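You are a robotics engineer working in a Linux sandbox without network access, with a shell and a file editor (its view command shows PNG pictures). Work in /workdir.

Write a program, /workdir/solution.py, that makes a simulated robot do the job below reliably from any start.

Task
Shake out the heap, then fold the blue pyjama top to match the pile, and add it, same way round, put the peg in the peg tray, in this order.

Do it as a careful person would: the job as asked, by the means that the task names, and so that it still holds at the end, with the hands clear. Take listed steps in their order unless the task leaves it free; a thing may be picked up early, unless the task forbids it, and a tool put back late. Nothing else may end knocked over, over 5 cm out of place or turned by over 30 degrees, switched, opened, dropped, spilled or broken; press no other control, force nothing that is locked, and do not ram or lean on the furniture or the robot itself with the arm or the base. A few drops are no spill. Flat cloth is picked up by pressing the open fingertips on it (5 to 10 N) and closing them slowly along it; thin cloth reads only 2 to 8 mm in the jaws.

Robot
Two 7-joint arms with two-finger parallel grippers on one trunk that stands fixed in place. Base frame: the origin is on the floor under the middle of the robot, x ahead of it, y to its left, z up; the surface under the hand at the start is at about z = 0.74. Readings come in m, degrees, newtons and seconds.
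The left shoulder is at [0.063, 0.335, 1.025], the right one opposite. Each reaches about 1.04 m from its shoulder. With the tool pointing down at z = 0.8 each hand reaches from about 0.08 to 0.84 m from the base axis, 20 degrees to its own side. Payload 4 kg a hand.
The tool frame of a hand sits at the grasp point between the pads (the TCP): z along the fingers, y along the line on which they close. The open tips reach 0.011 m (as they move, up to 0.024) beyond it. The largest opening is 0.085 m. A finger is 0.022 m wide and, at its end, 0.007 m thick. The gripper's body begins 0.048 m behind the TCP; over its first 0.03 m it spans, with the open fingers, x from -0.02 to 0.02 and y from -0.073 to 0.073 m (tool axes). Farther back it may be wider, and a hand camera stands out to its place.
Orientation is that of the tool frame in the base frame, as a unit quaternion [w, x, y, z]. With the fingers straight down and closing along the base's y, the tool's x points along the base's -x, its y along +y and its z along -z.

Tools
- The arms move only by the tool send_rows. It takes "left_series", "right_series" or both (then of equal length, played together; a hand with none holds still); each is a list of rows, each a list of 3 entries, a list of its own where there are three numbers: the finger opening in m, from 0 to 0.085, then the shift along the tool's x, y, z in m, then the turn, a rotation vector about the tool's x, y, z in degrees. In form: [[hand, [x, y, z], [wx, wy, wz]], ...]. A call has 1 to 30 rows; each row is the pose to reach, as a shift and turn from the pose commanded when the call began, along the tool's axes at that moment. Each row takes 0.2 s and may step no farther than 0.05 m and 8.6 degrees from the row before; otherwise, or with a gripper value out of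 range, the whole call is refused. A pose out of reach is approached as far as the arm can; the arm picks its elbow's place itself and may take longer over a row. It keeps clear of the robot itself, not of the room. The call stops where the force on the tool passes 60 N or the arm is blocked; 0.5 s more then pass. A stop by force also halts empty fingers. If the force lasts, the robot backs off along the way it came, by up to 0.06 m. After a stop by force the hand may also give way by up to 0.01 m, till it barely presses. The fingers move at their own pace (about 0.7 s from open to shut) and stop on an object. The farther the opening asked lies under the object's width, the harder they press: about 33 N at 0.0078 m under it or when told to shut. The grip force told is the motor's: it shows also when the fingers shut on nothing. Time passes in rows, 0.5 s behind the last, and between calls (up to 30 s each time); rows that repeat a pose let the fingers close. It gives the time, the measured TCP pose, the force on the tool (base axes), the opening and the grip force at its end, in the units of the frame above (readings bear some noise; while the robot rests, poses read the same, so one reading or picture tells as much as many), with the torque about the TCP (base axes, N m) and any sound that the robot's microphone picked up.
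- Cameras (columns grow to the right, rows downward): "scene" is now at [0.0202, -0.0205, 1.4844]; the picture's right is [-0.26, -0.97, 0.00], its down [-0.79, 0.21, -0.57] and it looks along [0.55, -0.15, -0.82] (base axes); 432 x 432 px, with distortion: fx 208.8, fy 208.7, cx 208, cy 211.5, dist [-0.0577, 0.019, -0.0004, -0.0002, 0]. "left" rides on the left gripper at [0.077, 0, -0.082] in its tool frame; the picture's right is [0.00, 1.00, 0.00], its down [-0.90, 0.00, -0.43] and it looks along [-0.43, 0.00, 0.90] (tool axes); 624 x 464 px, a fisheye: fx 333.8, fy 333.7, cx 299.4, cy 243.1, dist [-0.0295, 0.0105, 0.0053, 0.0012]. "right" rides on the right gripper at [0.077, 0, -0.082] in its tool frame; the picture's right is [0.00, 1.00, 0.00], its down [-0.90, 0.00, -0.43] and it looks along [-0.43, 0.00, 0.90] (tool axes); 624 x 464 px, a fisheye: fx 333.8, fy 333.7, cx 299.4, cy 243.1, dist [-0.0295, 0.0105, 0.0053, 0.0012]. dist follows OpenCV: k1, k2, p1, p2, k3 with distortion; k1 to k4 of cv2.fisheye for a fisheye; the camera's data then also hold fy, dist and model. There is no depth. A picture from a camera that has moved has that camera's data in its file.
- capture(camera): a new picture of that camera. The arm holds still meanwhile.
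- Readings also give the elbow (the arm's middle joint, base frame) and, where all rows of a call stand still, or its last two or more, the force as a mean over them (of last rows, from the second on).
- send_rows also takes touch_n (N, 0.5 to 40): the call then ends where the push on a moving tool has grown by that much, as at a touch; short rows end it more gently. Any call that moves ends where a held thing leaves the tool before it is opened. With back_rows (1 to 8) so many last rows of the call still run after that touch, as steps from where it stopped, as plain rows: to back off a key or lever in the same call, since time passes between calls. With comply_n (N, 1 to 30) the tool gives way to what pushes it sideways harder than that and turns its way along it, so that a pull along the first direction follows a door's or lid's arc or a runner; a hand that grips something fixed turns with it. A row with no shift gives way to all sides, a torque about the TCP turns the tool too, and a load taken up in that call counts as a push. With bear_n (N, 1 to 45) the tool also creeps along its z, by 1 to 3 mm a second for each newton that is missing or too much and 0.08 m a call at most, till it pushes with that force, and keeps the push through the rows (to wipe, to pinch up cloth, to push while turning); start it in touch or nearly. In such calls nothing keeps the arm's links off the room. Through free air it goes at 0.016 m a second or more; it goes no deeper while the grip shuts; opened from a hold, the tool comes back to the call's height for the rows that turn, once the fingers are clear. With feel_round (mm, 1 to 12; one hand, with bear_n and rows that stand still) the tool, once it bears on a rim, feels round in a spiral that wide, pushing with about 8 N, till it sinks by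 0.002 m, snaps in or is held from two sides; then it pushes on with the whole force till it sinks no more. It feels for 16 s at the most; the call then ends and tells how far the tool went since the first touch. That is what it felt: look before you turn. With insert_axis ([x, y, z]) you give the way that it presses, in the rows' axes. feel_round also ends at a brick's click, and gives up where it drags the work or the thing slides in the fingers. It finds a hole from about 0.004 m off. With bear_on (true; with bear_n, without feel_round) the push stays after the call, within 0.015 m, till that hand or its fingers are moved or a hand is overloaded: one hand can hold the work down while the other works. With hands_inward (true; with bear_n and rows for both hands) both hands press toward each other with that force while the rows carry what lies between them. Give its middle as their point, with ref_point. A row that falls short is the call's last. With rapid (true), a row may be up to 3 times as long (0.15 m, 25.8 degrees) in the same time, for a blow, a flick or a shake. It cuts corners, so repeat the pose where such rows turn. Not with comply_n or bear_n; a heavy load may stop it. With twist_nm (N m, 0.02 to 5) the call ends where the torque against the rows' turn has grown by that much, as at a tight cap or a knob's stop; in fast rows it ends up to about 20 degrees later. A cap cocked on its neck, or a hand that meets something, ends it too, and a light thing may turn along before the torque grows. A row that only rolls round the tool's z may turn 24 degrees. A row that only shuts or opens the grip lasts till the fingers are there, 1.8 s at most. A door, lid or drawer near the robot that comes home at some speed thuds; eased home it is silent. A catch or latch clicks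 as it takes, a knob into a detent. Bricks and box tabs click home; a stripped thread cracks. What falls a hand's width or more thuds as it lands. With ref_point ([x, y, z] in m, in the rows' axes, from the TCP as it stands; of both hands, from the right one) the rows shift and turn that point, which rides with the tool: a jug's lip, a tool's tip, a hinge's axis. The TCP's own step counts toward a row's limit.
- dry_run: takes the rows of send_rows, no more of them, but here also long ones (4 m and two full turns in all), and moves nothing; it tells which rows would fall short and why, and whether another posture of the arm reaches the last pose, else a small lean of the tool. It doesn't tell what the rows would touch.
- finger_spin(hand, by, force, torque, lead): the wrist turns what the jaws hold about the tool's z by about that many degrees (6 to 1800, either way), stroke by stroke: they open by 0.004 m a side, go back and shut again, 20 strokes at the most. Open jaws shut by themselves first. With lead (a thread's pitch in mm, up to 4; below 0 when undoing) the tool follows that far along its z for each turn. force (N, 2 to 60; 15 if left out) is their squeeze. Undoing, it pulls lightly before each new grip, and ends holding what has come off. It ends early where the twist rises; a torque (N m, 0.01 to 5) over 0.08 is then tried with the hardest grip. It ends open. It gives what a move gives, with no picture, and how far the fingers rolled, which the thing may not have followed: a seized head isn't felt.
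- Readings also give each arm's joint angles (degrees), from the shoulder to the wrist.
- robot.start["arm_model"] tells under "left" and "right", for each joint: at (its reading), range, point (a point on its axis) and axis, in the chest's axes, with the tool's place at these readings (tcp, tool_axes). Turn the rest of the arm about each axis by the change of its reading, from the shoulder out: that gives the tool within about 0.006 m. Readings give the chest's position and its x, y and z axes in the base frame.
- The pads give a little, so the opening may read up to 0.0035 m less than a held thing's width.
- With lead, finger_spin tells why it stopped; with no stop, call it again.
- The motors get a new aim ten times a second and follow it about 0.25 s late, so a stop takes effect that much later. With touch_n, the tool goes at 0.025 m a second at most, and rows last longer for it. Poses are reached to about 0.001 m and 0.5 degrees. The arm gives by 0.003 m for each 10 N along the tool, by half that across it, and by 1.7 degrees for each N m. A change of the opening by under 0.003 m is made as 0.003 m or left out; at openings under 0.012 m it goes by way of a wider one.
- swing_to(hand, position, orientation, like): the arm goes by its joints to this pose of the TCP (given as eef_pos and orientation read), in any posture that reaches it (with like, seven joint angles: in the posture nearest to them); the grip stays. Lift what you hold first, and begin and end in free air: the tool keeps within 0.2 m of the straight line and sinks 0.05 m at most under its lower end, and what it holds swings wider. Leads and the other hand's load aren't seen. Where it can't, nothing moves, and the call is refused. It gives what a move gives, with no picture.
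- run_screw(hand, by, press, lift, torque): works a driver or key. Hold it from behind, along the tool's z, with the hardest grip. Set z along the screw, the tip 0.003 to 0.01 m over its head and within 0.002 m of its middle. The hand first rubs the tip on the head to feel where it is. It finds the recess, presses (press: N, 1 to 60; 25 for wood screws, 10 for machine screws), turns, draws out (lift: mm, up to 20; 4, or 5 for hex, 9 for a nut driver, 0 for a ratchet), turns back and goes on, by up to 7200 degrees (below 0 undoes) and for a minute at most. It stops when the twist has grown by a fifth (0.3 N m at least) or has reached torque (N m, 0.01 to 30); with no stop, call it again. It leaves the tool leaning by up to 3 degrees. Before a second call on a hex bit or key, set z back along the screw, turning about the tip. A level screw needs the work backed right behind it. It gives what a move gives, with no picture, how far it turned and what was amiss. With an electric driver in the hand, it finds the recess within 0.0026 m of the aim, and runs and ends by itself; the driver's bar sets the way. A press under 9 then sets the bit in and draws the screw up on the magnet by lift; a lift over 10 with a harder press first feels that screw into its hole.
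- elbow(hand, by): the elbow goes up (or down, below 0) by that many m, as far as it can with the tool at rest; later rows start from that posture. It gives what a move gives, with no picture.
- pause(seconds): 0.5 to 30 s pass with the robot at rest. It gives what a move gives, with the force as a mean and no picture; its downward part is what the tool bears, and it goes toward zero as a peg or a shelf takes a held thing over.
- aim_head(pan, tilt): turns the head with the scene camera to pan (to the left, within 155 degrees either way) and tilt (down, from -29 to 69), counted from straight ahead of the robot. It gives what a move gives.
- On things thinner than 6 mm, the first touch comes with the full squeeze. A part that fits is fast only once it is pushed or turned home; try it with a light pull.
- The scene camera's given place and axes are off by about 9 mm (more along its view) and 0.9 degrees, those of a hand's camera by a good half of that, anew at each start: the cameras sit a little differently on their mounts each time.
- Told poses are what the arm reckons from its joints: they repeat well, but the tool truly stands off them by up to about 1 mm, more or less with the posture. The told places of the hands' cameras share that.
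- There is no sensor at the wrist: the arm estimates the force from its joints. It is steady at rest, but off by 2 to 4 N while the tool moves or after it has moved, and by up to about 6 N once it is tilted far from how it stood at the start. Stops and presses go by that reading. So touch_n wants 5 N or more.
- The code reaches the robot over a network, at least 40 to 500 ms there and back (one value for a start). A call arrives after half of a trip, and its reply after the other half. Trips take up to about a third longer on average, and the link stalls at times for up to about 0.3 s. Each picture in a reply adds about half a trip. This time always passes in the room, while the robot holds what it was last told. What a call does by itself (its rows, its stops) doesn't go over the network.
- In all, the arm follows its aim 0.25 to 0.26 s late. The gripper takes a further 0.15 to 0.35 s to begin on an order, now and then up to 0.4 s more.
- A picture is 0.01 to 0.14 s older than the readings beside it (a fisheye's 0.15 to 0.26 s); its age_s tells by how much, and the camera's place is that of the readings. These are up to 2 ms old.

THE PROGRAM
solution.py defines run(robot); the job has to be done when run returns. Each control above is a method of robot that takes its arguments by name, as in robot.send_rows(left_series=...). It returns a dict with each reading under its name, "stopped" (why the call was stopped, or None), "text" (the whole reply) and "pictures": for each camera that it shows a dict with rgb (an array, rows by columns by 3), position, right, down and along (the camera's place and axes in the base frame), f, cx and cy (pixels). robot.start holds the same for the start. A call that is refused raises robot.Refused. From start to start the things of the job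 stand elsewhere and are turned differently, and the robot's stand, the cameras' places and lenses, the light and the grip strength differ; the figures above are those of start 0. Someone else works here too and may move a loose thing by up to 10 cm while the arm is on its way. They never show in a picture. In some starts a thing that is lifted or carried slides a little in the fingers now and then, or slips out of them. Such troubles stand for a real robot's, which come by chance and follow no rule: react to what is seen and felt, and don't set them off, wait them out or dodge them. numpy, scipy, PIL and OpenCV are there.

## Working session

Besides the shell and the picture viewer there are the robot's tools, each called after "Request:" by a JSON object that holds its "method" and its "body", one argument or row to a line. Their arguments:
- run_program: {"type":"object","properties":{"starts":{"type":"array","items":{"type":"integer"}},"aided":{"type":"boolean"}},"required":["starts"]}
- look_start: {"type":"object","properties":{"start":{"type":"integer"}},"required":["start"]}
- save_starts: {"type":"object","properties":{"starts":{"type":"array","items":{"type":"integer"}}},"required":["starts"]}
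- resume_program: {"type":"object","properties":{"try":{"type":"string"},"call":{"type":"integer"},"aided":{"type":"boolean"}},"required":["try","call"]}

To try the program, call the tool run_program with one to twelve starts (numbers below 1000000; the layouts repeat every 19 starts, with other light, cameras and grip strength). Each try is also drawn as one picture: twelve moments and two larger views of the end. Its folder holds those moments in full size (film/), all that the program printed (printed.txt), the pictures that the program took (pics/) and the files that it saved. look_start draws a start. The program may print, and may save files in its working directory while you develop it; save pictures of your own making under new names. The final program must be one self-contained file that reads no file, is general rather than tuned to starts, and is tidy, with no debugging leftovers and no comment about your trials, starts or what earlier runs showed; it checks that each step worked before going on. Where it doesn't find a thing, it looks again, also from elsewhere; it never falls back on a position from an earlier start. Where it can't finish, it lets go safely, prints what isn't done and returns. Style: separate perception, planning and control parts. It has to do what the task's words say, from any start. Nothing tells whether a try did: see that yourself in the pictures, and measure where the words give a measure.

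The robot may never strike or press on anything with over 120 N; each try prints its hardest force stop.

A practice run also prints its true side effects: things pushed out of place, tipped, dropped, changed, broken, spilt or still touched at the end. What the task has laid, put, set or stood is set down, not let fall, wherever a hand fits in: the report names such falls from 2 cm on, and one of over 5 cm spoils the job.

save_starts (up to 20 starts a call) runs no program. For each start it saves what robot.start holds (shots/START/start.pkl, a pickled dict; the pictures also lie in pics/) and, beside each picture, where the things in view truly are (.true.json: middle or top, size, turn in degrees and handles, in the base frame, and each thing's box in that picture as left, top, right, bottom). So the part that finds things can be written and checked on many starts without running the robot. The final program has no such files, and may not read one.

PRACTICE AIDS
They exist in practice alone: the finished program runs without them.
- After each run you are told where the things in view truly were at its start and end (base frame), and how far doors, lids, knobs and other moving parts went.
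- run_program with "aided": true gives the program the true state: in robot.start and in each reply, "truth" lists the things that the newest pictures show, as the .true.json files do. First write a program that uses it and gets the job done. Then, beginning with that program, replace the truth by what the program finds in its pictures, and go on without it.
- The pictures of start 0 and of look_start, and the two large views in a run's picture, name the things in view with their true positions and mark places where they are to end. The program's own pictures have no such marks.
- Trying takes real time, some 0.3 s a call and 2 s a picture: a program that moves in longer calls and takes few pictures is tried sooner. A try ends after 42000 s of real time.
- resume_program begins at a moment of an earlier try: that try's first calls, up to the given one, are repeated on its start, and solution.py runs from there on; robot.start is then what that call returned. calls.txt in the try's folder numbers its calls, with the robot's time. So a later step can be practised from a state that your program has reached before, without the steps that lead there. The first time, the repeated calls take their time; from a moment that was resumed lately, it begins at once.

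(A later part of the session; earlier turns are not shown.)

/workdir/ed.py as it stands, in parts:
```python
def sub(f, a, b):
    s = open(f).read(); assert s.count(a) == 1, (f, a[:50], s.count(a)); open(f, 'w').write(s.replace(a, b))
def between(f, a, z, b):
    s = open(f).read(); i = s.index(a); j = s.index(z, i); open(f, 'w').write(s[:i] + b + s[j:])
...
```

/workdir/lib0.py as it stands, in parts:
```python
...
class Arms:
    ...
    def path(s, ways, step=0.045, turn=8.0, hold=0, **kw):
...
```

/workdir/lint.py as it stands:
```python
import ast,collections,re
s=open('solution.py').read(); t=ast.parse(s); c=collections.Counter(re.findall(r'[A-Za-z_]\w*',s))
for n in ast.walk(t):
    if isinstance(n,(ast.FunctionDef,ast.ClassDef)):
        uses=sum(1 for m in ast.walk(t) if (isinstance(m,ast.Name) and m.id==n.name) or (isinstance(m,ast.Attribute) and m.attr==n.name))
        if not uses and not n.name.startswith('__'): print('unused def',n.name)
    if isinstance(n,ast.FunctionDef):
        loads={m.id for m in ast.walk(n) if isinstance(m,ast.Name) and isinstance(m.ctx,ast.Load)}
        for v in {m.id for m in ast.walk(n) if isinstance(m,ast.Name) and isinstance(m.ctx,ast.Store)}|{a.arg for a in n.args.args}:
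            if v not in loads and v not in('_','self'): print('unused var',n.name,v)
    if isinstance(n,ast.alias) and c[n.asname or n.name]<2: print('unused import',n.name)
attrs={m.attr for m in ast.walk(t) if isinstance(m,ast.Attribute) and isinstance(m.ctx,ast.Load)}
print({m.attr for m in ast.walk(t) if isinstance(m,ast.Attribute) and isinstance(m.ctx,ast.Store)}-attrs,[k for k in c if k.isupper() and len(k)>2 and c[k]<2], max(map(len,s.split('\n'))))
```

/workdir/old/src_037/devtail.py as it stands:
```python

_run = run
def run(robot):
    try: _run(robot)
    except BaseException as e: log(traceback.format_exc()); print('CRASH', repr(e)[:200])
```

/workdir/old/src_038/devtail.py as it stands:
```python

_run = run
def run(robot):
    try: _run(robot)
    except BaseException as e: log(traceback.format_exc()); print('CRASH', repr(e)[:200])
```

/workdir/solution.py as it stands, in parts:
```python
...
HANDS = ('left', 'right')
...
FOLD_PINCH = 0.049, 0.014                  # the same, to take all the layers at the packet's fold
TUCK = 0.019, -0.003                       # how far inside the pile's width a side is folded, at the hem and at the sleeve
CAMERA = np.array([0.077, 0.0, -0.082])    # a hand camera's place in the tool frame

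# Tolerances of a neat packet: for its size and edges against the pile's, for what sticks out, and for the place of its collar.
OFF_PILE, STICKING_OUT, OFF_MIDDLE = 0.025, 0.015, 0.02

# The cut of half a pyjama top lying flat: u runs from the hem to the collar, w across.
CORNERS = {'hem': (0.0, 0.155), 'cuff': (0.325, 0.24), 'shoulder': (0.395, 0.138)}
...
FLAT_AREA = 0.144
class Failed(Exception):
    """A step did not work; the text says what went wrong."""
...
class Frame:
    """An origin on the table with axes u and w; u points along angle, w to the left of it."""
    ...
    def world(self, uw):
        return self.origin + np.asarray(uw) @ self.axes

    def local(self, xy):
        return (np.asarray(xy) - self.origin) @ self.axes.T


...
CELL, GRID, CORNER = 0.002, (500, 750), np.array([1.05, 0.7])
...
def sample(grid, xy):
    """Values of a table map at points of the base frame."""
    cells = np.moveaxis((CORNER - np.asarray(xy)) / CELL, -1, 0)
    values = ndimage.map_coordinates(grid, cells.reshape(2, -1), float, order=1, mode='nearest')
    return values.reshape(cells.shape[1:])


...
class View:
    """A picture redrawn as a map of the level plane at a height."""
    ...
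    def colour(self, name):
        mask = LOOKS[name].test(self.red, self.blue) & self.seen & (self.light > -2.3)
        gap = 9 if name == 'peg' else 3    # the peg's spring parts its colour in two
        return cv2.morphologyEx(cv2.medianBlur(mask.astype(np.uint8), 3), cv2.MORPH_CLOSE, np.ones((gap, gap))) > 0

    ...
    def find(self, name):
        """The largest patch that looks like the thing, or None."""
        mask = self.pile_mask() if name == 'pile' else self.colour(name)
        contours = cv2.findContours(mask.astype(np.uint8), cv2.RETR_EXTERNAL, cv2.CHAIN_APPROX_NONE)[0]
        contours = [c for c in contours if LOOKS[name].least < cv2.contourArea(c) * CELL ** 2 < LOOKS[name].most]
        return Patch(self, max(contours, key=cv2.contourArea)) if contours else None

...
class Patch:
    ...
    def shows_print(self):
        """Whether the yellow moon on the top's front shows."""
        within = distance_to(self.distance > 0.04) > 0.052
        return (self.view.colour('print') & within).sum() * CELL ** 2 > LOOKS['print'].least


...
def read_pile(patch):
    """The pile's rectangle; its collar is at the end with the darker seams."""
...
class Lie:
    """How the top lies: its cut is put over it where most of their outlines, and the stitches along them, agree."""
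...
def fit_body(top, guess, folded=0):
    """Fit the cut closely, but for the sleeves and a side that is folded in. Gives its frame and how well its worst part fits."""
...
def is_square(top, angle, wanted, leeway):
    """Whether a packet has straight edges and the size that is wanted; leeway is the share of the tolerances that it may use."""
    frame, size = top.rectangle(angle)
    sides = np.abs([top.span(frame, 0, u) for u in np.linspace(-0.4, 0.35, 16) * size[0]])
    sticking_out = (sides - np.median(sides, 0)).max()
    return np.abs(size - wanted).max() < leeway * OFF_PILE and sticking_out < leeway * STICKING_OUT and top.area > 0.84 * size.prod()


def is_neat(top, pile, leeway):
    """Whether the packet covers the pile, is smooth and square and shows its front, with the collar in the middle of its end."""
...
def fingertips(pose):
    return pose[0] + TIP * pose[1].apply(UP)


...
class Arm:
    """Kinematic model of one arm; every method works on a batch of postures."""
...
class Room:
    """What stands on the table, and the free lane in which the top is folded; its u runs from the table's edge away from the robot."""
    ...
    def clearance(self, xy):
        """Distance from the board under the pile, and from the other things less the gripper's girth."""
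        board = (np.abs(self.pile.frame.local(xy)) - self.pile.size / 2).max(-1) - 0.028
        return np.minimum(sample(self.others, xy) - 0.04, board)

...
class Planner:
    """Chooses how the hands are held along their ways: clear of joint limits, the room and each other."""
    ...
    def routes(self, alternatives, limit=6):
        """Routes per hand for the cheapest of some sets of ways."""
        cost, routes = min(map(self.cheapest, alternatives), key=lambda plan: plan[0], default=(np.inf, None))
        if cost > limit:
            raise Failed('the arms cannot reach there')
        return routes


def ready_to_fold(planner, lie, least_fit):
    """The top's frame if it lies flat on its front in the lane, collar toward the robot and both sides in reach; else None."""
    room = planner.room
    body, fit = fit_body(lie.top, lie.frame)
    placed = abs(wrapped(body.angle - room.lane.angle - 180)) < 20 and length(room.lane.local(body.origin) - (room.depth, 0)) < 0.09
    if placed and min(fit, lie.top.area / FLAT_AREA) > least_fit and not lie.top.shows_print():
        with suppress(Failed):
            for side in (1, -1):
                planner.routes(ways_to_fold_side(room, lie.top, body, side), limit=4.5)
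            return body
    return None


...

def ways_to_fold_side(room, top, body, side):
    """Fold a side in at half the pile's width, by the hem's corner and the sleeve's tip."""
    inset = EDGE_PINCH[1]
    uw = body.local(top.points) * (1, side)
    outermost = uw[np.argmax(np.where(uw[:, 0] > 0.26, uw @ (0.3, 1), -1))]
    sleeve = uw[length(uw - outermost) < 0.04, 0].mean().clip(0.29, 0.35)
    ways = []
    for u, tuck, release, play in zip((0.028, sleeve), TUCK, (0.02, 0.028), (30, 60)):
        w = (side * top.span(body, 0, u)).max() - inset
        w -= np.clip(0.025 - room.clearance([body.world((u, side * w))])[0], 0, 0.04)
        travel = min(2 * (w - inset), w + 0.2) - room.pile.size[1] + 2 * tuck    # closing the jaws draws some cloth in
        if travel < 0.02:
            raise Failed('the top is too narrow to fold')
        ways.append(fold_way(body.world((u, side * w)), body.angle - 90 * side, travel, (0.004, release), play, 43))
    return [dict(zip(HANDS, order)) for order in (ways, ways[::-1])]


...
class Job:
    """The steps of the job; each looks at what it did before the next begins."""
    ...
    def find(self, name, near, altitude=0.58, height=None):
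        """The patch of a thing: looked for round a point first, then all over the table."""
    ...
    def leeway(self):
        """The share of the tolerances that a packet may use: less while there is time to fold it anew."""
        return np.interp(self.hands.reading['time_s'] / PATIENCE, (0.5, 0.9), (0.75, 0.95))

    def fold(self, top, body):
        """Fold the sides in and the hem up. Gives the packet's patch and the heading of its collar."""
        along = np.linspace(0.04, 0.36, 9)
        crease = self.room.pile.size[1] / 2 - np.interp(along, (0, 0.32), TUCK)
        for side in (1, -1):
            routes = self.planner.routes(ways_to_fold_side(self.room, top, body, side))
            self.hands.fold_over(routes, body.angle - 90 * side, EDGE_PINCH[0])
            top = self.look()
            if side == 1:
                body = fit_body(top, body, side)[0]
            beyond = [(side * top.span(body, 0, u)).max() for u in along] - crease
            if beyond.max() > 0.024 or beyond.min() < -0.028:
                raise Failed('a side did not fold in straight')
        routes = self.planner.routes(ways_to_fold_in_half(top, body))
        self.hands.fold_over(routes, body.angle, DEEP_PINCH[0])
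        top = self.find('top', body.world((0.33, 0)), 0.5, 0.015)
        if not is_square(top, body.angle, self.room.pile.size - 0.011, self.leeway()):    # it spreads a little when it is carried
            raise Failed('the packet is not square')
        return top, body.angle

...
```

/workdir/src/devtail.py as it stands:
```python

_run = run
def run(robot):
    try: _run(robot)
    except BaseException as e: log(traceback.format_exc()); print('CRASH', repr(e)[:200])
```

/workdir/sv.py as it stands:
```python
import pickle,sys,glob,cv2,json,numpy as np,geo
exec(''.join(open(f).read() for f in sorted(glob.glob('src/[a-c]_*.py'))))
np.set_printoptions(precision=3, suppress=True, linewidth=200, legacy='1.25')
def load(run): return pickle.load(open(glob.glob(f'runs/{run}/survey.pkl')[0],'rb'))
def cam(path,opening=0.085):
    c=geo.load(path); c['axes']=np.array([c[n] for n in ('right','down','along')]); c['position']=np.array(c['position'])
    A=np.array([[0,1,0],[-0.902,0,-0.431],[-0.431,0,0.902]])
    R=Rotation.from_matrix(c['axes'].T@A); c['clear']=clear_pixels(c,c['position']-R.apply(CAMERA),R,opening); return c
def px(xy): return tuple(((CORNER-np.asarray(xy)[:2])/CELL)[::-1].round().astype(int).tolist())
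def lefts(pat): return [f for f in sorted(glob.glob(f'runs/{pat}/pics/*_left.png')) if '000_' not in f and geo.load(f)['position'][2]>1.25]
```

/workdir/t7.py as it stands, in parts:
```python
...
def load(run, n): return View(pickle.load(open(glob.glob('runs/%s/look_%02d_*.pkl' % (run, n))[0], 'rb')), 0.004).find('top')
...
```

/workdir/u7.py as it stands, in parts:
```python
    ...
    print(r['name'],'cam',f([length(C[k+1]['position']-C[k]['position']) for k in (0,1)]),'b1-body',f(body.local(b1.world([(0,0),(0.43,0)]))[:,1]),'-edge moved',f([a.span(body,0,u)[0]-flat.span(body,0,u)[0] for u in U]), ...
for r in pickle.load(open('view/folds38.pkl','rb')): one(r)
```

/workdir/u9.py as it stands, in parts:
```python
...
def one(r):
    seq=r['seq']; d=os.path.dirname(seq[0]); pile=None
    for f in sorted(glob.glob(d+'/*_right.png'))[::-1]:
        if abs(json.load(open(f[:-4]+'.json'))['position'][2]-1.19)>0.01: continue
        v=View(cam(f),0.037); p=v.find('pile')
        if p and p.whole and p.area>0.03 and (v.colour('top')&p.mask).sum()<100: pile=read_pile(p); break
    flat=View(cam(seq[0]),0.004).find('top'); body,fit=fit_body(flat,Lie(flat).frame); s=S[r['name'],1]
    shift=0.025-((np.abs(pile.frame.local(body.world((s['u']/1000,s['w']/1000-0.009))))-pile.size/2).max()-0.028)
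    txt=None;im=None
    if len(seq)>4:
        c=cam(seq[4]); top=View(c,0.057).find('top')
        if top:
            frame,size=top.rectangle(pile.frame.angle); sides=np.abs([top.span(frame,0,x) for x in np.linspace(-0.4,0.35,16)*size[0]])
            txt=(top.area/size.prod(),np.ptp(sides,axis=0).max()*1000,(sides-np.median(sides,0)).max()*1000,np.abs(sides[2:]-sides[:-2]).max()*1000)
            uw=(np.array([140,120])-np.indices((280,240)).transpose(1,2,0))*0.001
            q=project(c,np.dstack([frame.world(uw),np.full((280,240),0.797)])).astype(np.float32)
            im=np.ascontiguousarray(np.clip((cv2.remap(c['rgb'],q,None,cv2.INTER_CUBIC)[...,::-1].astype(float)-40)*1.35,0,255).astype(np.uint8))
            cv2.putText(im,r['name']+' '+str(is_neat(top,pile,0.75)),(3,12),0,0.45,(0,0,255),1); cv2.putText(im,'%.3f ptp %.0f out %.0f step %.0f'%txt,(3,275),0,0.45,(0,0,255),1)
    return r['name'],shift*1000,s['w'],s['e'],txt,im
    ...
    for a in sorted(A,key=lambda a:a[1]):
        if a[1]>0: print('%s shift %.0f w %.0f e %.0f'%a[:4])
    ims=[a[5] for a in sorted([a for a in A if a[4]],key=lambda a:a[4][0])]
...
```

View /workdir/view/a.png

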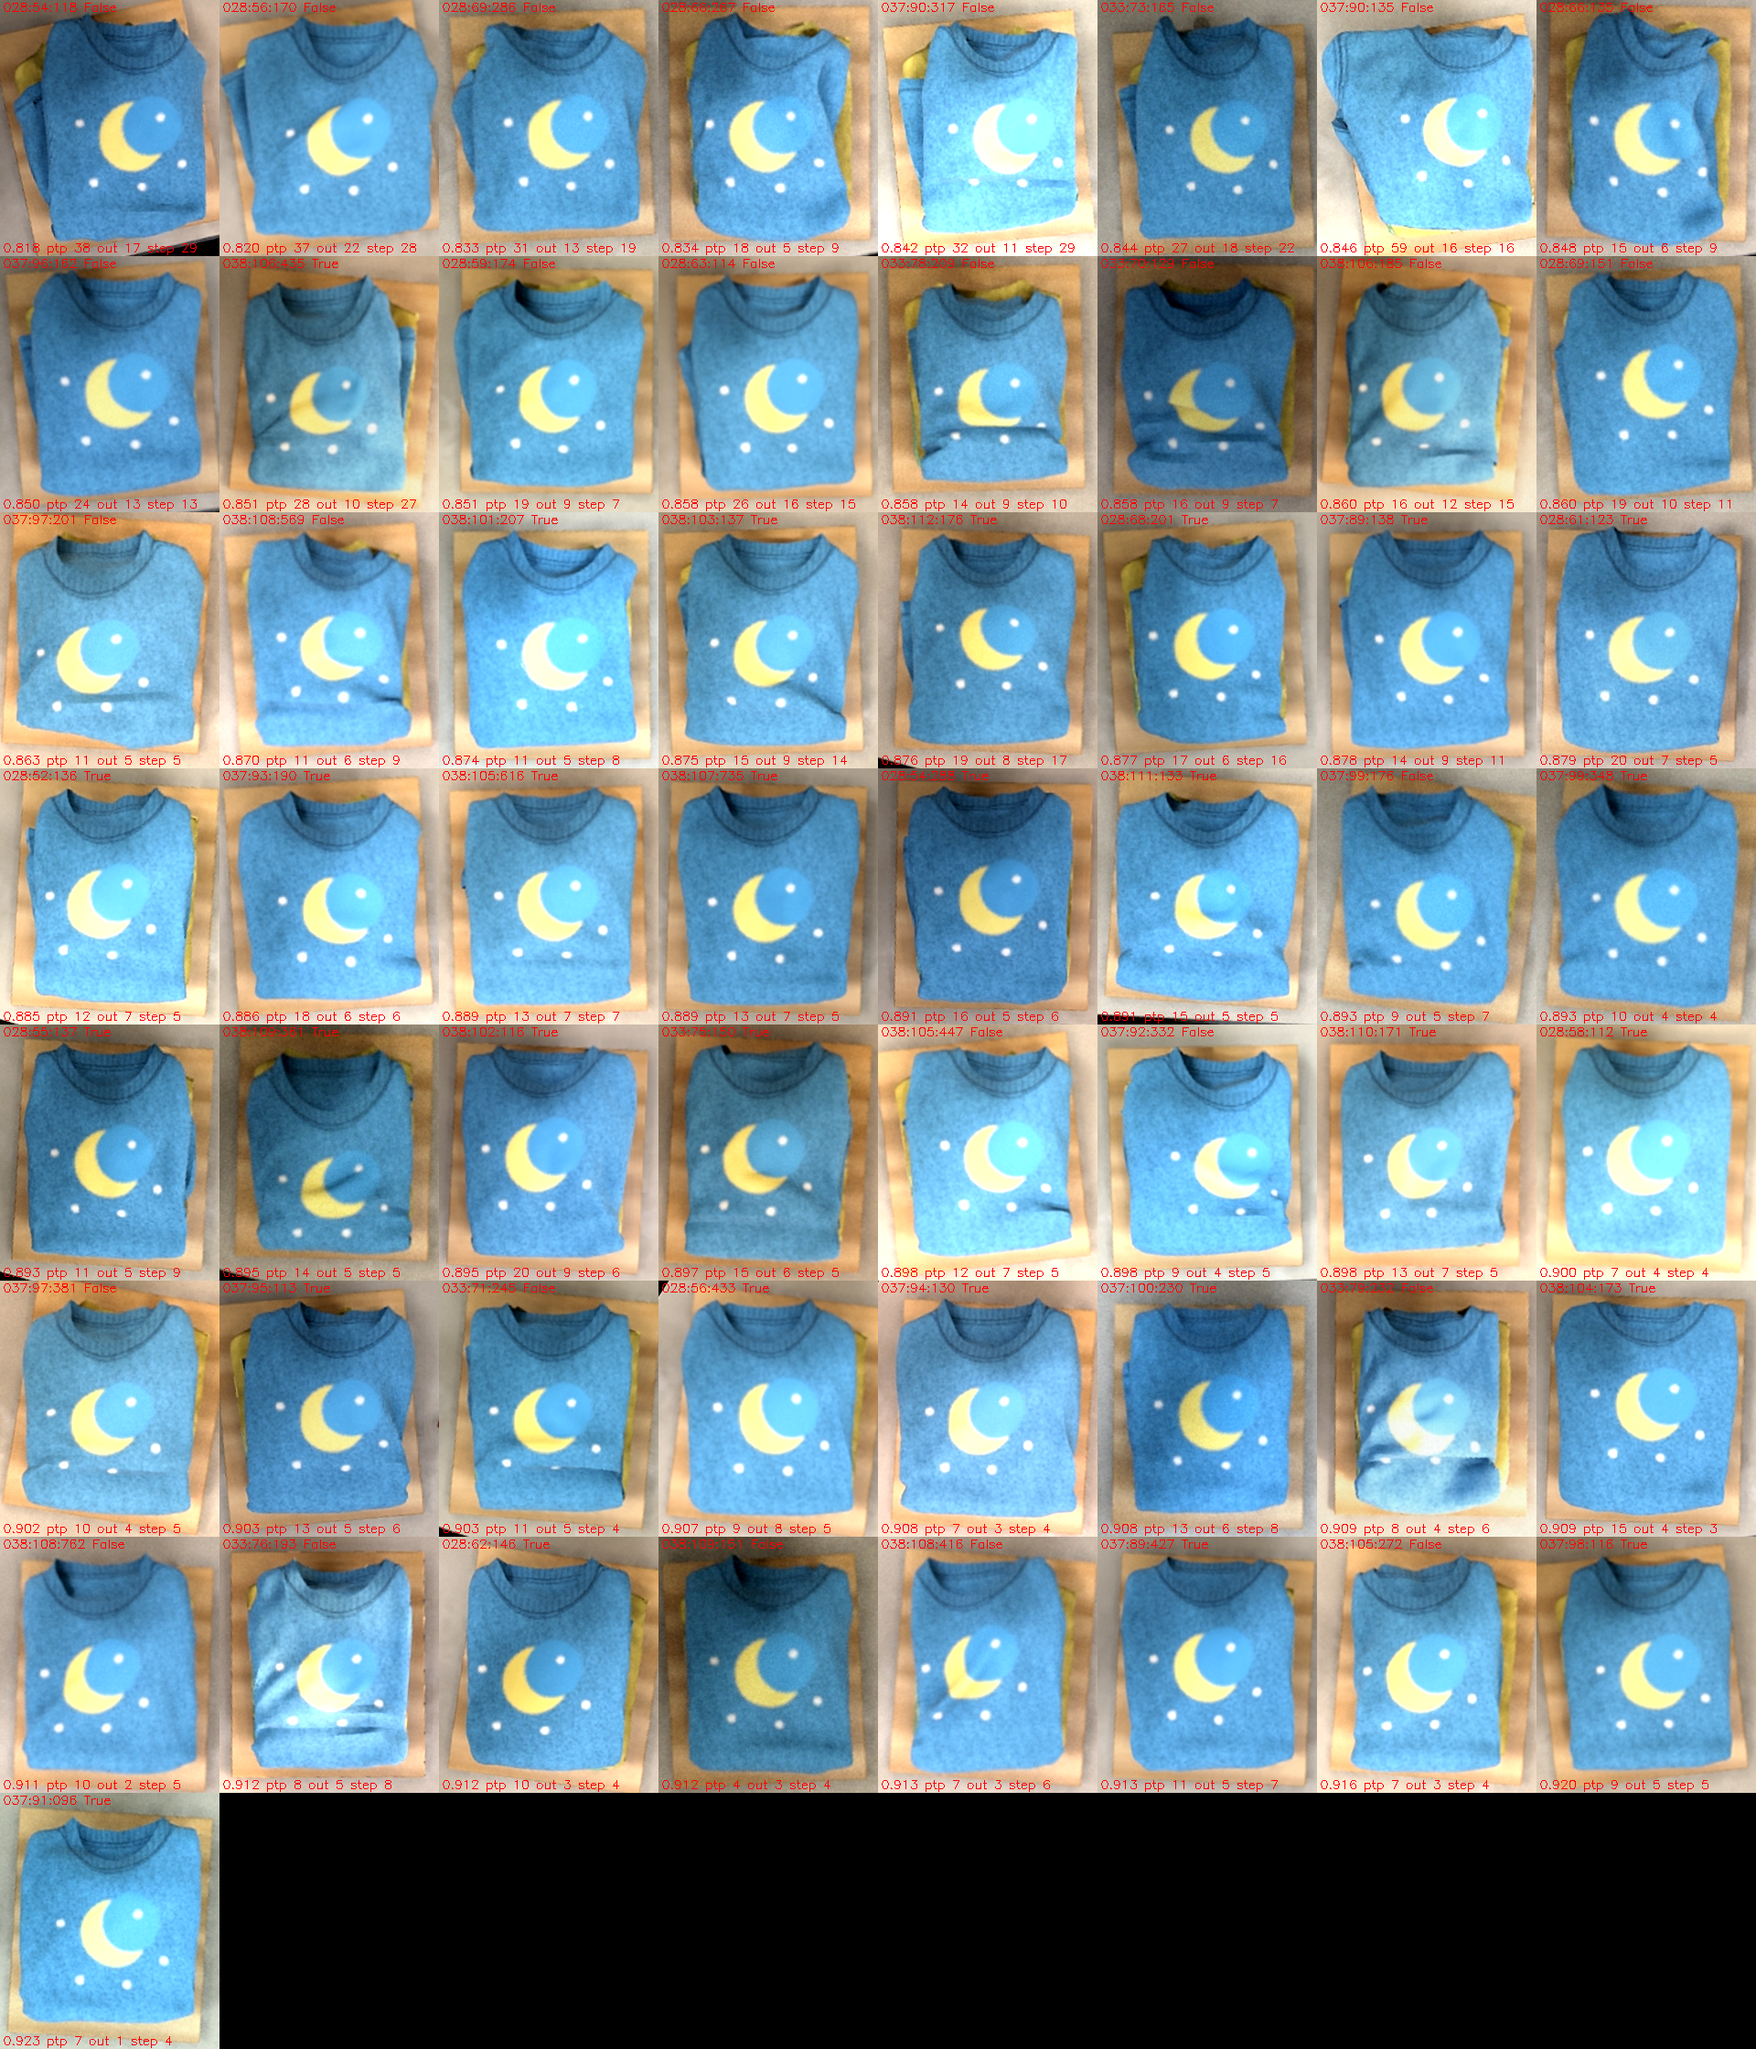

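```bash
cd /workdir && sed -e 's/return r\[.name.\],shift\*1000,s\[.w.\],s\[.e.\],txt,im/return r["name"],shift*1000,s["w"],s["e"],txt,im,sample(pile.patch.distance,flat.outline).min()*1000,(sample(pile.patch.distance,flat.points)<0.03).sum()*0.04/' -e "s/if a\[1\]>0: print('%s shift %.0f w %.0f e %.0f'%a\[:4\])/if a[1]>0: print('%s shift %.0f w %.0f e %.0f'%a[:4],'gap %.0f on board %.1f cm2'%a[6:])/" u9.py > u10.py && python3 u10.py; cat ed.py build.sh
```

```text
038:108:133 shift 1 w 222 e 10 gap 48 on board 0.0 cm2
033:85:117 shift 1 w 179 e 1 gap 42 on board 0.0 cm2
038:103:137 shift 1 w 213 e 4 gap 47 on board 0.0 cm2
033:76:193 shift 3 w 203 e -0 gap 44 on board 0.0 cm2
028:59:174 shift 5 w 178 e -7 gap 47 on board 0.0 cm2
028:58:112 shift 7 w 194 e 5 gap 40 on board 0.0 cm2
037:99:348 shift 8 w 217 e -4 gap 37 on board 0.0 cm2
038:112:176 shift 8 w 224 e 2 gap 38 on board 0.0 cm2
038:104:173 shift 10 w 227 e 0 gap 38 on board 0.0 cm2
028:68:201 shift 10 w 181 e 4 gap 29 on board 0.3 cm2
037:96:162 shift 13 w 209 e 0 gap 31 on board 0.0 cm2
037:97:201 shift 14 w 175 e 10 gap 33 on board 0.0 cm2
028:61:123 shift 17 w 207 e 1 gap 32 on board 0.0 cm2
037:98:116 shift 18 w 195 e 1 gap 30 on board 0.0 cm2
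028:69:286 shift 20 w 241 e 32 gap 26 on board 0.7 cm2
033:79:232 shift 22 w 202 e -8 gap 9 on board 6.3 cm2
037:94:130 shift 24 w 206 e 1 gap 9 on board 8.9 cm2
028:69:151 shift 27 w 180 e 13 gap 17 on board 6.2 cm2
038:107:735 shift 28 w 202 e -3 gap 10 on board 14.7 cm2
033:83:129 shift 28 w 199 e -23 gap 21 on board 3.3 cm2
028:56:433 shift 31 w 187 e 7 gap 15 on board 9.0 cm2
038:107:411 shift 46 w 223 e 2 gap -1 on board 12.1 cm2
038:107:570 shift 52 w 225 e 14 gap -6 on board 16.9 cm2
038:107:193 shift 54 w 202 e 20 gap -6 on board 19.0 cm2
028:56:170 shift 57 w 222 e 5 gap -9 on board 25.9 cm2
037:96:393 shift 59 w 223 e 11 gap -11 on board 23.0 cm2
def sub(f, a, b):
    s = open(f).read(); assert s.count(a) == 1, (f, a[:50], s.count(a)); open(f, 'w').write(s.replace(a, b))
def between(f, a, z, b):
    s = open(f).read(); i = s.index(a); j = s.index(z, i); open(f, 'w').write(s[:i] + b + s[j:])
A, B, C, D, E, V = ['src/' + n + '.py' for n in ('a_head', 'b_perception', 'c_planning', 'd_control', 'e_task', 'devlog')]
#!/bin/bash
# build.sh [final | dev [runfile]]
cd /workdir
if [ "$1" = final ]; then cat src/[a-f]_*.py > solution.py
else cat src/[a-f]_*.py src/devlog.py $2 src/devtail.py > solution.py; fi
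python3 -m py_compile solution.py && wc -l solution.py
```

```bash
cd /workdir && diff -r src old/src_038 -q; cat > /tmp/e.py <<'EOF'
from ed import *
sub(A, "TUCK = 0.019, -0.003 ", "TUCK = 0.019, -0.004 ")
between(A, "# Tolerances of a neat packet", "# The cut of half", """# Tolerances of a neat packet.
OFF_PILE = 0.025        # its size and edges against the pile's
STICKING_OUT = 0.015
OFF_MIDDLE = 0.02       # the place of its collar
UNFILLED = 0.18         # the share of the rectangle round it that it does not cover

""")
sub(B, """    return np.abs(size - wanted).max() < leeway * OFF_PILE and sticking_out < leeway * STICKING_OUT and top.area > 0.84 * size.prod()
""", """    unfilled = 1 - top.area / size.prod()
    return max(np.abs(size - wanted).max() / OFF_PILE, sticking_out / STICKING_OUT, unfilled / UNFILLED) < leeway
""")
sub(C, """    if placed and min(fit, lie.top.area / FLAT_AREA) > least_fit and not lie.top.shows_print():
""", """    clear_of_pile = sample(room.pile.patch.distance, lie.top.outline).min() > 0.002
    if placed and clear_of_pile and min(fit, lie.top.area / FLAT_AREA) > least_fit and not lie.top.shows_print():
""")
sub(C, "def ways_to_fold_side(room, top, body, side):", "def ways_to_fold_side(room, top, body, side, tucks=TUCK):")
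sub(C, "zip((0.028, sleeve), TUCK, (0.02", "zip((0.028, sleeve), tucks, (0.02")
sub(C, """        w -= np.clip(0.025 - room.clearance([body.world((u, side * w))])[0], 0, 0.04)
""", """        tuck += np.interp(w, (0.19, 0.21), (0, 0.008))    # a sleeve that lies spread has more give than one that lies doubled
        w -= np.clip(0.025 - room.clearance([body.world((u, side * w))])[0], 0, 0.04)
""")
sub(E, """        along = np.linspace(0.04, 0.36, 9)
""", """        along, tucks = np.linspace(0.04, 0.36, 9), np.array(TUCK)
""")
sub(E, "ways_to_fold_side(self.room, top, body, side))", "ways_to_fold_side(self.room, top, body, side, tucks))")
sub(E, """                raise Failed('a side did not fold in straight')
""", """                raise Failed('a side did not fold in straight')
            tucks[1] += beyond[-3:].mean() / 3    # the second side makes up for a part of the first one's error
""")
sub(E, "self.room.pile.size - 0.011, self.leeway()):", "self.room.pile.size - (0.011, 0.006), 0.9):")
EOF
PYTHONPATH=. python3 /tmp/e.py && ./build.sh final && python3 lint.py; diff solution.py old/solution_038.py; cat mock2.py | head -70; cat src/devlog.py | head -80
```

```text
1304 solution.py
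unused def run
set() ['DIST_L2', 'DIST_MASK_PRECISE', 'INTER_LINEAR', 'INTER_NEAREST', 'MORPH_CLOSE', 'RETR_EXTERNAL', 'CHAIN_APPROX_NONE'] 140
28c28
< TUCK = 0.019, -0.004                       # how far inside the pile's width a side is folded, at the hem and at the sleeve
---
> TUCK = 0.019, -0.003                       # how far inside the pile's width a side is folded, at the hem and at the sleeve
31,35c31,32
< # Tolerances of a neat packet.
< OFF_PILE = 0.025        # its size and edges against the pile's
< STICKING_OUT = 0.015
< OFF_MIDDLE = 0.02       # the place of its collar
< UNFILLED = 0.18         # the share of the rectangle round it that it does not cover
---
> # Tolerances of a neat packet: for its size and edges against the pile's, for what sticks out, and for the place of its collar.
> OFF_PILE, STICKING_OUT, OFF_MIDDLE = 0.025, 0.015, 0.02
421,422c418
<     unfilled = 1 - top.area / size.prod()
<     return max(np.abs(size - wanted).max() / OFF_PILE, sticking_out / STICKING_OUT, unfilled / UNFILLED) < leeway
---
>     return np.abs(size - wanted).max() < leeway * OFF_PILE and sticking_out < leeway * STICKING_OUT and top.area > 0.84 * size.prod()
665,666c661
<     clear_of_pile = sample(room.pile.patch.distance, lie.top.outline).min() > 0.002
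<     if placed and clear_of_pile and min(fit, lie.top.area / FLAT_AREA) > least_fit and not lie.top.shows_print():
---
>     if placed and min(fit, lie.top.area / FLAT_AREA) > least_fit and not lie.top.shows_print():
803c798
< def ways_to_fold_side(room, top, body, side, tucks=TUCK):
---
> def ways_to_fold_side(room, top, body, side):
810c805
<     for u, tuck, release, play in zip((0.028, sleeve), tucks, (0.02, 0.028), (30, 60)):
---
>     for u, tuck, release, play in zip((0.028, sleeve), TUCK, (0.02, 0.028), (30, 60)):
812d806
<         tuck += np.interp(w, (0.19, 0.21), (0, 0.008))    # a sleeve that lies spread has more give than one that lies doubled
1184c1178
<         along, tucks = np.linspace(0.04, 0.36, 9), np.array(TUCK)
---
>         along = np.linspace(0.04, 0.36, 9)
1187c1181
<             routes = self.planner.routes(ways_to_fold_side(self.room, top, body, side, tucks))
---
>             routes = self.planner.routes(ways_to_fold_side(self.room, top, body, side))
1195d1188
<             tucks[1] += beyond[-3:].mean() / 3    # the second side makes up for a part of the first one's error
1199c1192
<         if not is_square(top, body.angle, self.room.pile.size - (0.011, 0.006), 0.9):    # it spreads a little when it is carried
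---
>         if not is_square(top, body.angle, self.room.pile.size - 0.011, self.leeway()):    # it spreads a little when it is carried
"""runs solution.py's run() on the mock from a stage"""
import sys, re
src = open('mock.py').read(); exec(src[:src.index("orig=S['Planner']")])
import os; os.makedirs('/tmp/mk', exist_ok=True)
r = Robot(int(sys.argv[1])); r.stage = int(sys.argv[2])
r.r.update(time_s=0, text=''); code = open('solution.py').read(); os.chdir('/tmp/mk'); G = {}; exec(code, G); G['run'](r)
print(os.popen("grep -vE '^#' log.txt | cut -c1-250 | tail -%s" % (sys.argv[3] if len(sys.argv) > 3 else 20)).read())


# ======== development only ========
import time, json, pickle, traceback
LOG = open('log.txt', 'w')
np.set_printoptions(precision=3, suppress=True, linewidth=200, legacy='1.25')
def log(*a): print(*a, file=LOG, flush=True)
DEV = dict(calls=0, truth={}, n=0)
def _brief(r):
    out = ['t=%.1f' % r['time_s']]
    for h in HANDS:
        out.append('%s p%s f%s w%.4f q%s' % (h[0].upper(), np.round(r[h+'_eef_pos'], 3).tolist(), r[h+'_contact_force'], r[h+'_gripper_width'], np.round(r[h+'_joint angles']).astype(int).tolist()))
    out += [l for l in r['text'].split('\n') if not l.startswith(('time_s', 'left_', 'right_', 'chest', 'head pan')) and 'allow a turn' not in l]
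    if r['stopped']: out.append('STOPPED')
    return ' | '.join(out).replace(', ', ',')
_call = Hands.call
def _logged(self, tool, **kw):
    t = time.time()
    try: r = _call(self, tool, **kw)
    except Failed as e: log('REFUSED', tool, kw.get('hand'), kw.get('position'), e); raise
    DEV['calls'] += 1
    if tool == 'capture':
        DEV['truth'] = {x['name']: x for x in r.get('truth') or [] if 'centre' in x}
        log('#%d cap %s' % (DEV['calls'], kw['camera']), json.dumps({k: v for k, v in DEV['truth'].get('blue pyjama top', {}).items() if k in ('top_z', 'own_corners', 'lies_open', 'neck')}))
    else:
        name = tool if tool != 'send_rows' else 'rows%d' % len(kw.get('left_series', kw.get('right_series'))) + ''.join(' ' + k for k in kw if 'series' not in k)
        log('#%d %s %.0fs' % (DEV['calls'], name, time.time() - t), _brief(r))
    return r
Hands.call = _logged

_finit = Failed.__init__
def _failed(self, *a):
    log('FAILED:', *a); Exception.__init__(self, *a)
Failed.__init__ = _failed
_cheapest = Planner.cheapest
def _cheap(self, ways):
    c, r = _cheapest(self, ways)
    log('   plan', list(ways), 'cost %.2f' % c)
    return c, r
Planner.cheapest = _cheap
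def _px(xy): return tuple(int(round(v)) for v in ((CORNER - np.asarray(xy)[:2]) / CELL)[::-1])
def _save():
    if DEV.get('img') is not None: cv2.imwrite(DEV['imgname'], DEV['img'][..., ::-1])
_find = Job.find
def _found(self, name, *a, **k):
    p = _find(self, name, *a, **k)
    DEV['n'] += 1
    img = p.view.rgb.copy(); img[~p.view.seen] //= 3
    DEV['img'], DEV['imgname'], DEV['patch'] = img, 'look_%02d_%s.jpg' % (DEV['n'], name), p
    cv2.putText(img, '%d #%d %s' % (DEV['n'], DEV['calls'], name), (5, 20), 0, 0.6, (255, 255, 0), 2)
    pickle.dump(p.view.camera, open('look_%02d_%s.pkl' % (DEV['n'], name), 'wb'))
    fr, size = p.rectangle()
    log('LOOK', DEV['n'], name, 'mid', p.middle, 'area %.4f' % p.area, 'whole', p.whole, 'rect', size, '%.1f' % fr.angle, 'print', p.shows_print() if name == 'top' else '')
    _save()
    return p
Job.find = _found
_pinch = Hands.pick_up
def _pinched(self, routes, opening, **kw):
    img = DEV['img']
    for h, r in routes.items():
        col = (255, 0, 0) if h == 'left' else (0, 255, 0)
        pts = [p + TIP * q.apply(UP) for p, q in r.poses[1:-1]]
        cv2.circle(img, _px(pts[0]), 5, col, 2)
        for a, b in zip(pts, pts[1:]): cv2.line(img, _px(a), _px(b), col, 1)
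        log('   route', h, [np.round(p, 3).tolist() for p in pts], 'tilts', [int(np.degrees(np.arccos(-q.apply(UP)[2].clip(-1, 1)))) for p, q in r.poses])
    _save()
    return _pinch(self, routes, opening, **kw)
Hands.pick_up = _pinched
def _traced(cls, name):
    f = getattr(cls, name)
    def g(self, *a, **k):
        label = a[0] if name == 'shake_out' else name
        log('=== %s (after call %d, t=%.0f)' % (label, DEV['calls'], self.hands.reading['time_s']))
        if DEV.get('img') is not None and name not in ('let_go',):
            cv2.putText(DEV['img'], label, (5, 45), 0, 0.6, (255, 255, 0), 2); _save()
        return f(self, *a, **k)
    setattr(cls, name, g)
for _n in ('survey', 'let_go', 'shake_out', 'fold', 'add_to_pile', 'move_peg'): _traced(Job, _n)
_survey = Job.survey
def _surveyed(self):
```

```bash
cd /workdir && cat > u11.py <<'EOF'
"""Job.fold and the pile's check, replayed on recorded pictures"""
import pickle,glob,sys,os,types,numpy as np,sv
G={}; exec(open('solution.py').read(),G); globals().update(G)
start=pickle.load(open(sorted(glob.glob('shots/*/start.pkl'))[0],'rb'))
for r in pickle.load(open('view/folds38.pkl','rb')):
    seq=r['seq']; d=os.path.dirname(seq[0])
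    for f in sorted(glob.glob(d+'/*_right.png'))[::-1]:
        c=sv.cam(f)
        if abs(c['position'][2]-1.19)>0.01: continue
        v=View(c,0.037); p=v.find('pile')
        if p and p.whole and p.area>0.03 and (v.colour('top')&p.mask).sum()<100: pile=read_pile(p); break
    tops=[View(sv.cam(s),h).find('top') for s,h in zip(seq,(0.004,0.004,0.004,0.015,0.057))]
    job=Job.__new__(Job); job.room=Room(0.26,np.zeros(GRID,bool),pile); job.planner=Planner({h:Arm(start,h) for h in HANDS},job.room)
    lie=Lie(tops[0]); body=fit_body(tops[0],lie.frame)[0]; job.room.lane=Frame(*body.world((job.room.depth,0)),body.angle-180)
    ends=[]; it=iter(tops[1:]); job.find=lambda *a: next(it)
    job.hands=types.SimpleNamespace(reading={'time_s':0},fold_over=lambda routes,*a: ends.append(sorted(round(abs(body.local((fingertips(q.poses[1])+fingertips(q.poses[-2]))[:2]/2)[1])*1000) for q in routes.values())))
    try: job.fold(tops[0],body); res='folded'
    except Failed as e: res=str(e)
    print(r['name'],'ready',bool(ready_to_fold(job.planner,lie,0.88)),ends[:2],res,len(tops)>4 and is_neat(tops[4],pile,0.75))
EOF
time python3 u11.py; ./build.sh dev && python3 mock2.py 8 0 12 | cut -c1-160; ./build.sh final
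```

```text
038:101:207 ready True [[84, 107], [74, 103]] folded True
038:102:116 ready True [[82, 102], [75, 101]] folded True
038:103:137 ready True [[82, 100], [76, 101]] folded True
038:104:173 ready True [[83, 98], [74, 97]] folded True
038:105:272 ready True [[82, 105], [73, 101]] folded False
038:105:447 ready False [[82, 105], [72, 105]] folded False
038:105:616 ready True [[82, 105], [68, 101]] folded True
038:106:185 ready True [[82, 105], [73, 103]] folded False
038:106:435 ready True [[82, 105], [74, 104]] folded False
038:107:193 ready False [[84, 106]] a side did not fold in straight False
038:107:411 ready False [[84, 99], [80, 99]] folded False
038:107:570 ready False [[84, 99], [85, 102]] the packet is not square False
038:107:735 ready True [[84, 106], [78, 107]] folded True
038:108:133 ready True [[82, 97], [78, 93]] the packet is not square False
038:108:271 ready True [[82, 100], [80, 96]] a side did not fold in straight False
038:108:416 ready True [[82, 105], [75, 103]] folded False
038:108:569 ready True [[82, 105], [72, 102]] folded False
038:108:762 ready True [[82, 105], [75, 97]] folded False
038:109:151 ready True [[83, 106], [75, 102]] folded False
038:109:361 ready True [[83, 106], [73, 96]] folded True
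038:110:171 ready True [[81, 104], [76, 101]] folded True
038:111:133 ready True [[82, 103], [77, 104]] the packet is not square True
038:112:176 ready True [[80, 95], [75, 92]] folded True
1408 solution.py
   route right [[0.51, 0.054, 0.757], [0.46, 0.053, 0.862], [0.39, 0.052, 1.032], [0.62, -0.299, 1.032], [0.597, -0.301, 0.962], [0.503, -0.309, 0.901], [0.443,
LOOK 13 top mid [ 0.486 -0.245] area 0.0391 whole True rect [0.223 0.196] 5.9 print True
LOOK 14 tray mid [ 0.658 -0.487] area 0.0127 whole True rect [0.129 0.099] 16.0 print 
LOOK 15 peg mid [ 0.361 -0.447] area 0.0015 whole True rect [0.077 0.02 ] 142.1 print 
=== move_peg (after call 155, t=0)
   plan ['left'] cost 58.42
   plan ['left'] cost 77.47
   plan ['right'] cost 0.00
   plan ['right'] cost 0.07
LOOK 16 tray mid [ 0.658 -0.487] area 0.0127 whole True rect [0.129 0.099] 16.0 print 
LOOK 17 peg mid [ 0.658 -0.487] area 0.0013 whole True rect [0.075 0.018] 16.4 print 
=== let_go (after call 171, t=0)

1304 solution.py
real	2m34.140s
user	2m18.467s
sys	0m2.717s
```

```bash
cd /workdir && ./build.sh final && python3 lint.py; grep -c -E "devlog|development|pickle|open\(" solution.py; tail -15 solution.py; cp solution.py old/solution_039.py; cp -r src old/src_039
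```

```text
1304 solution.py
unused def run
set() ['DIST_L2', 'DIST_MASK_PRECISE', 'INTER_LINEAR', 'INTER_NEAREST', 'MORPH_CLOSE', 'RETR_EXTERNAL', 'CHAIN_APPROX_NONE'] 140
0


def run(robot):
    job = Job(robot)
    steps = [('shaking out the top, folding it and adding it to the pile', job.fold_and_pile),
             ('putting the peg in its tray', job.put_peg_away)]
    try:
        while steps:
            steps[0][1]()
            steps.pop(0)
    except Failed as failure:
        print(f'Not done: {"; ".join(name for name, _ in steps)} ({failure}).')
    with suppress(Failed):
        job.let_go()
        job.hands.go({})
```

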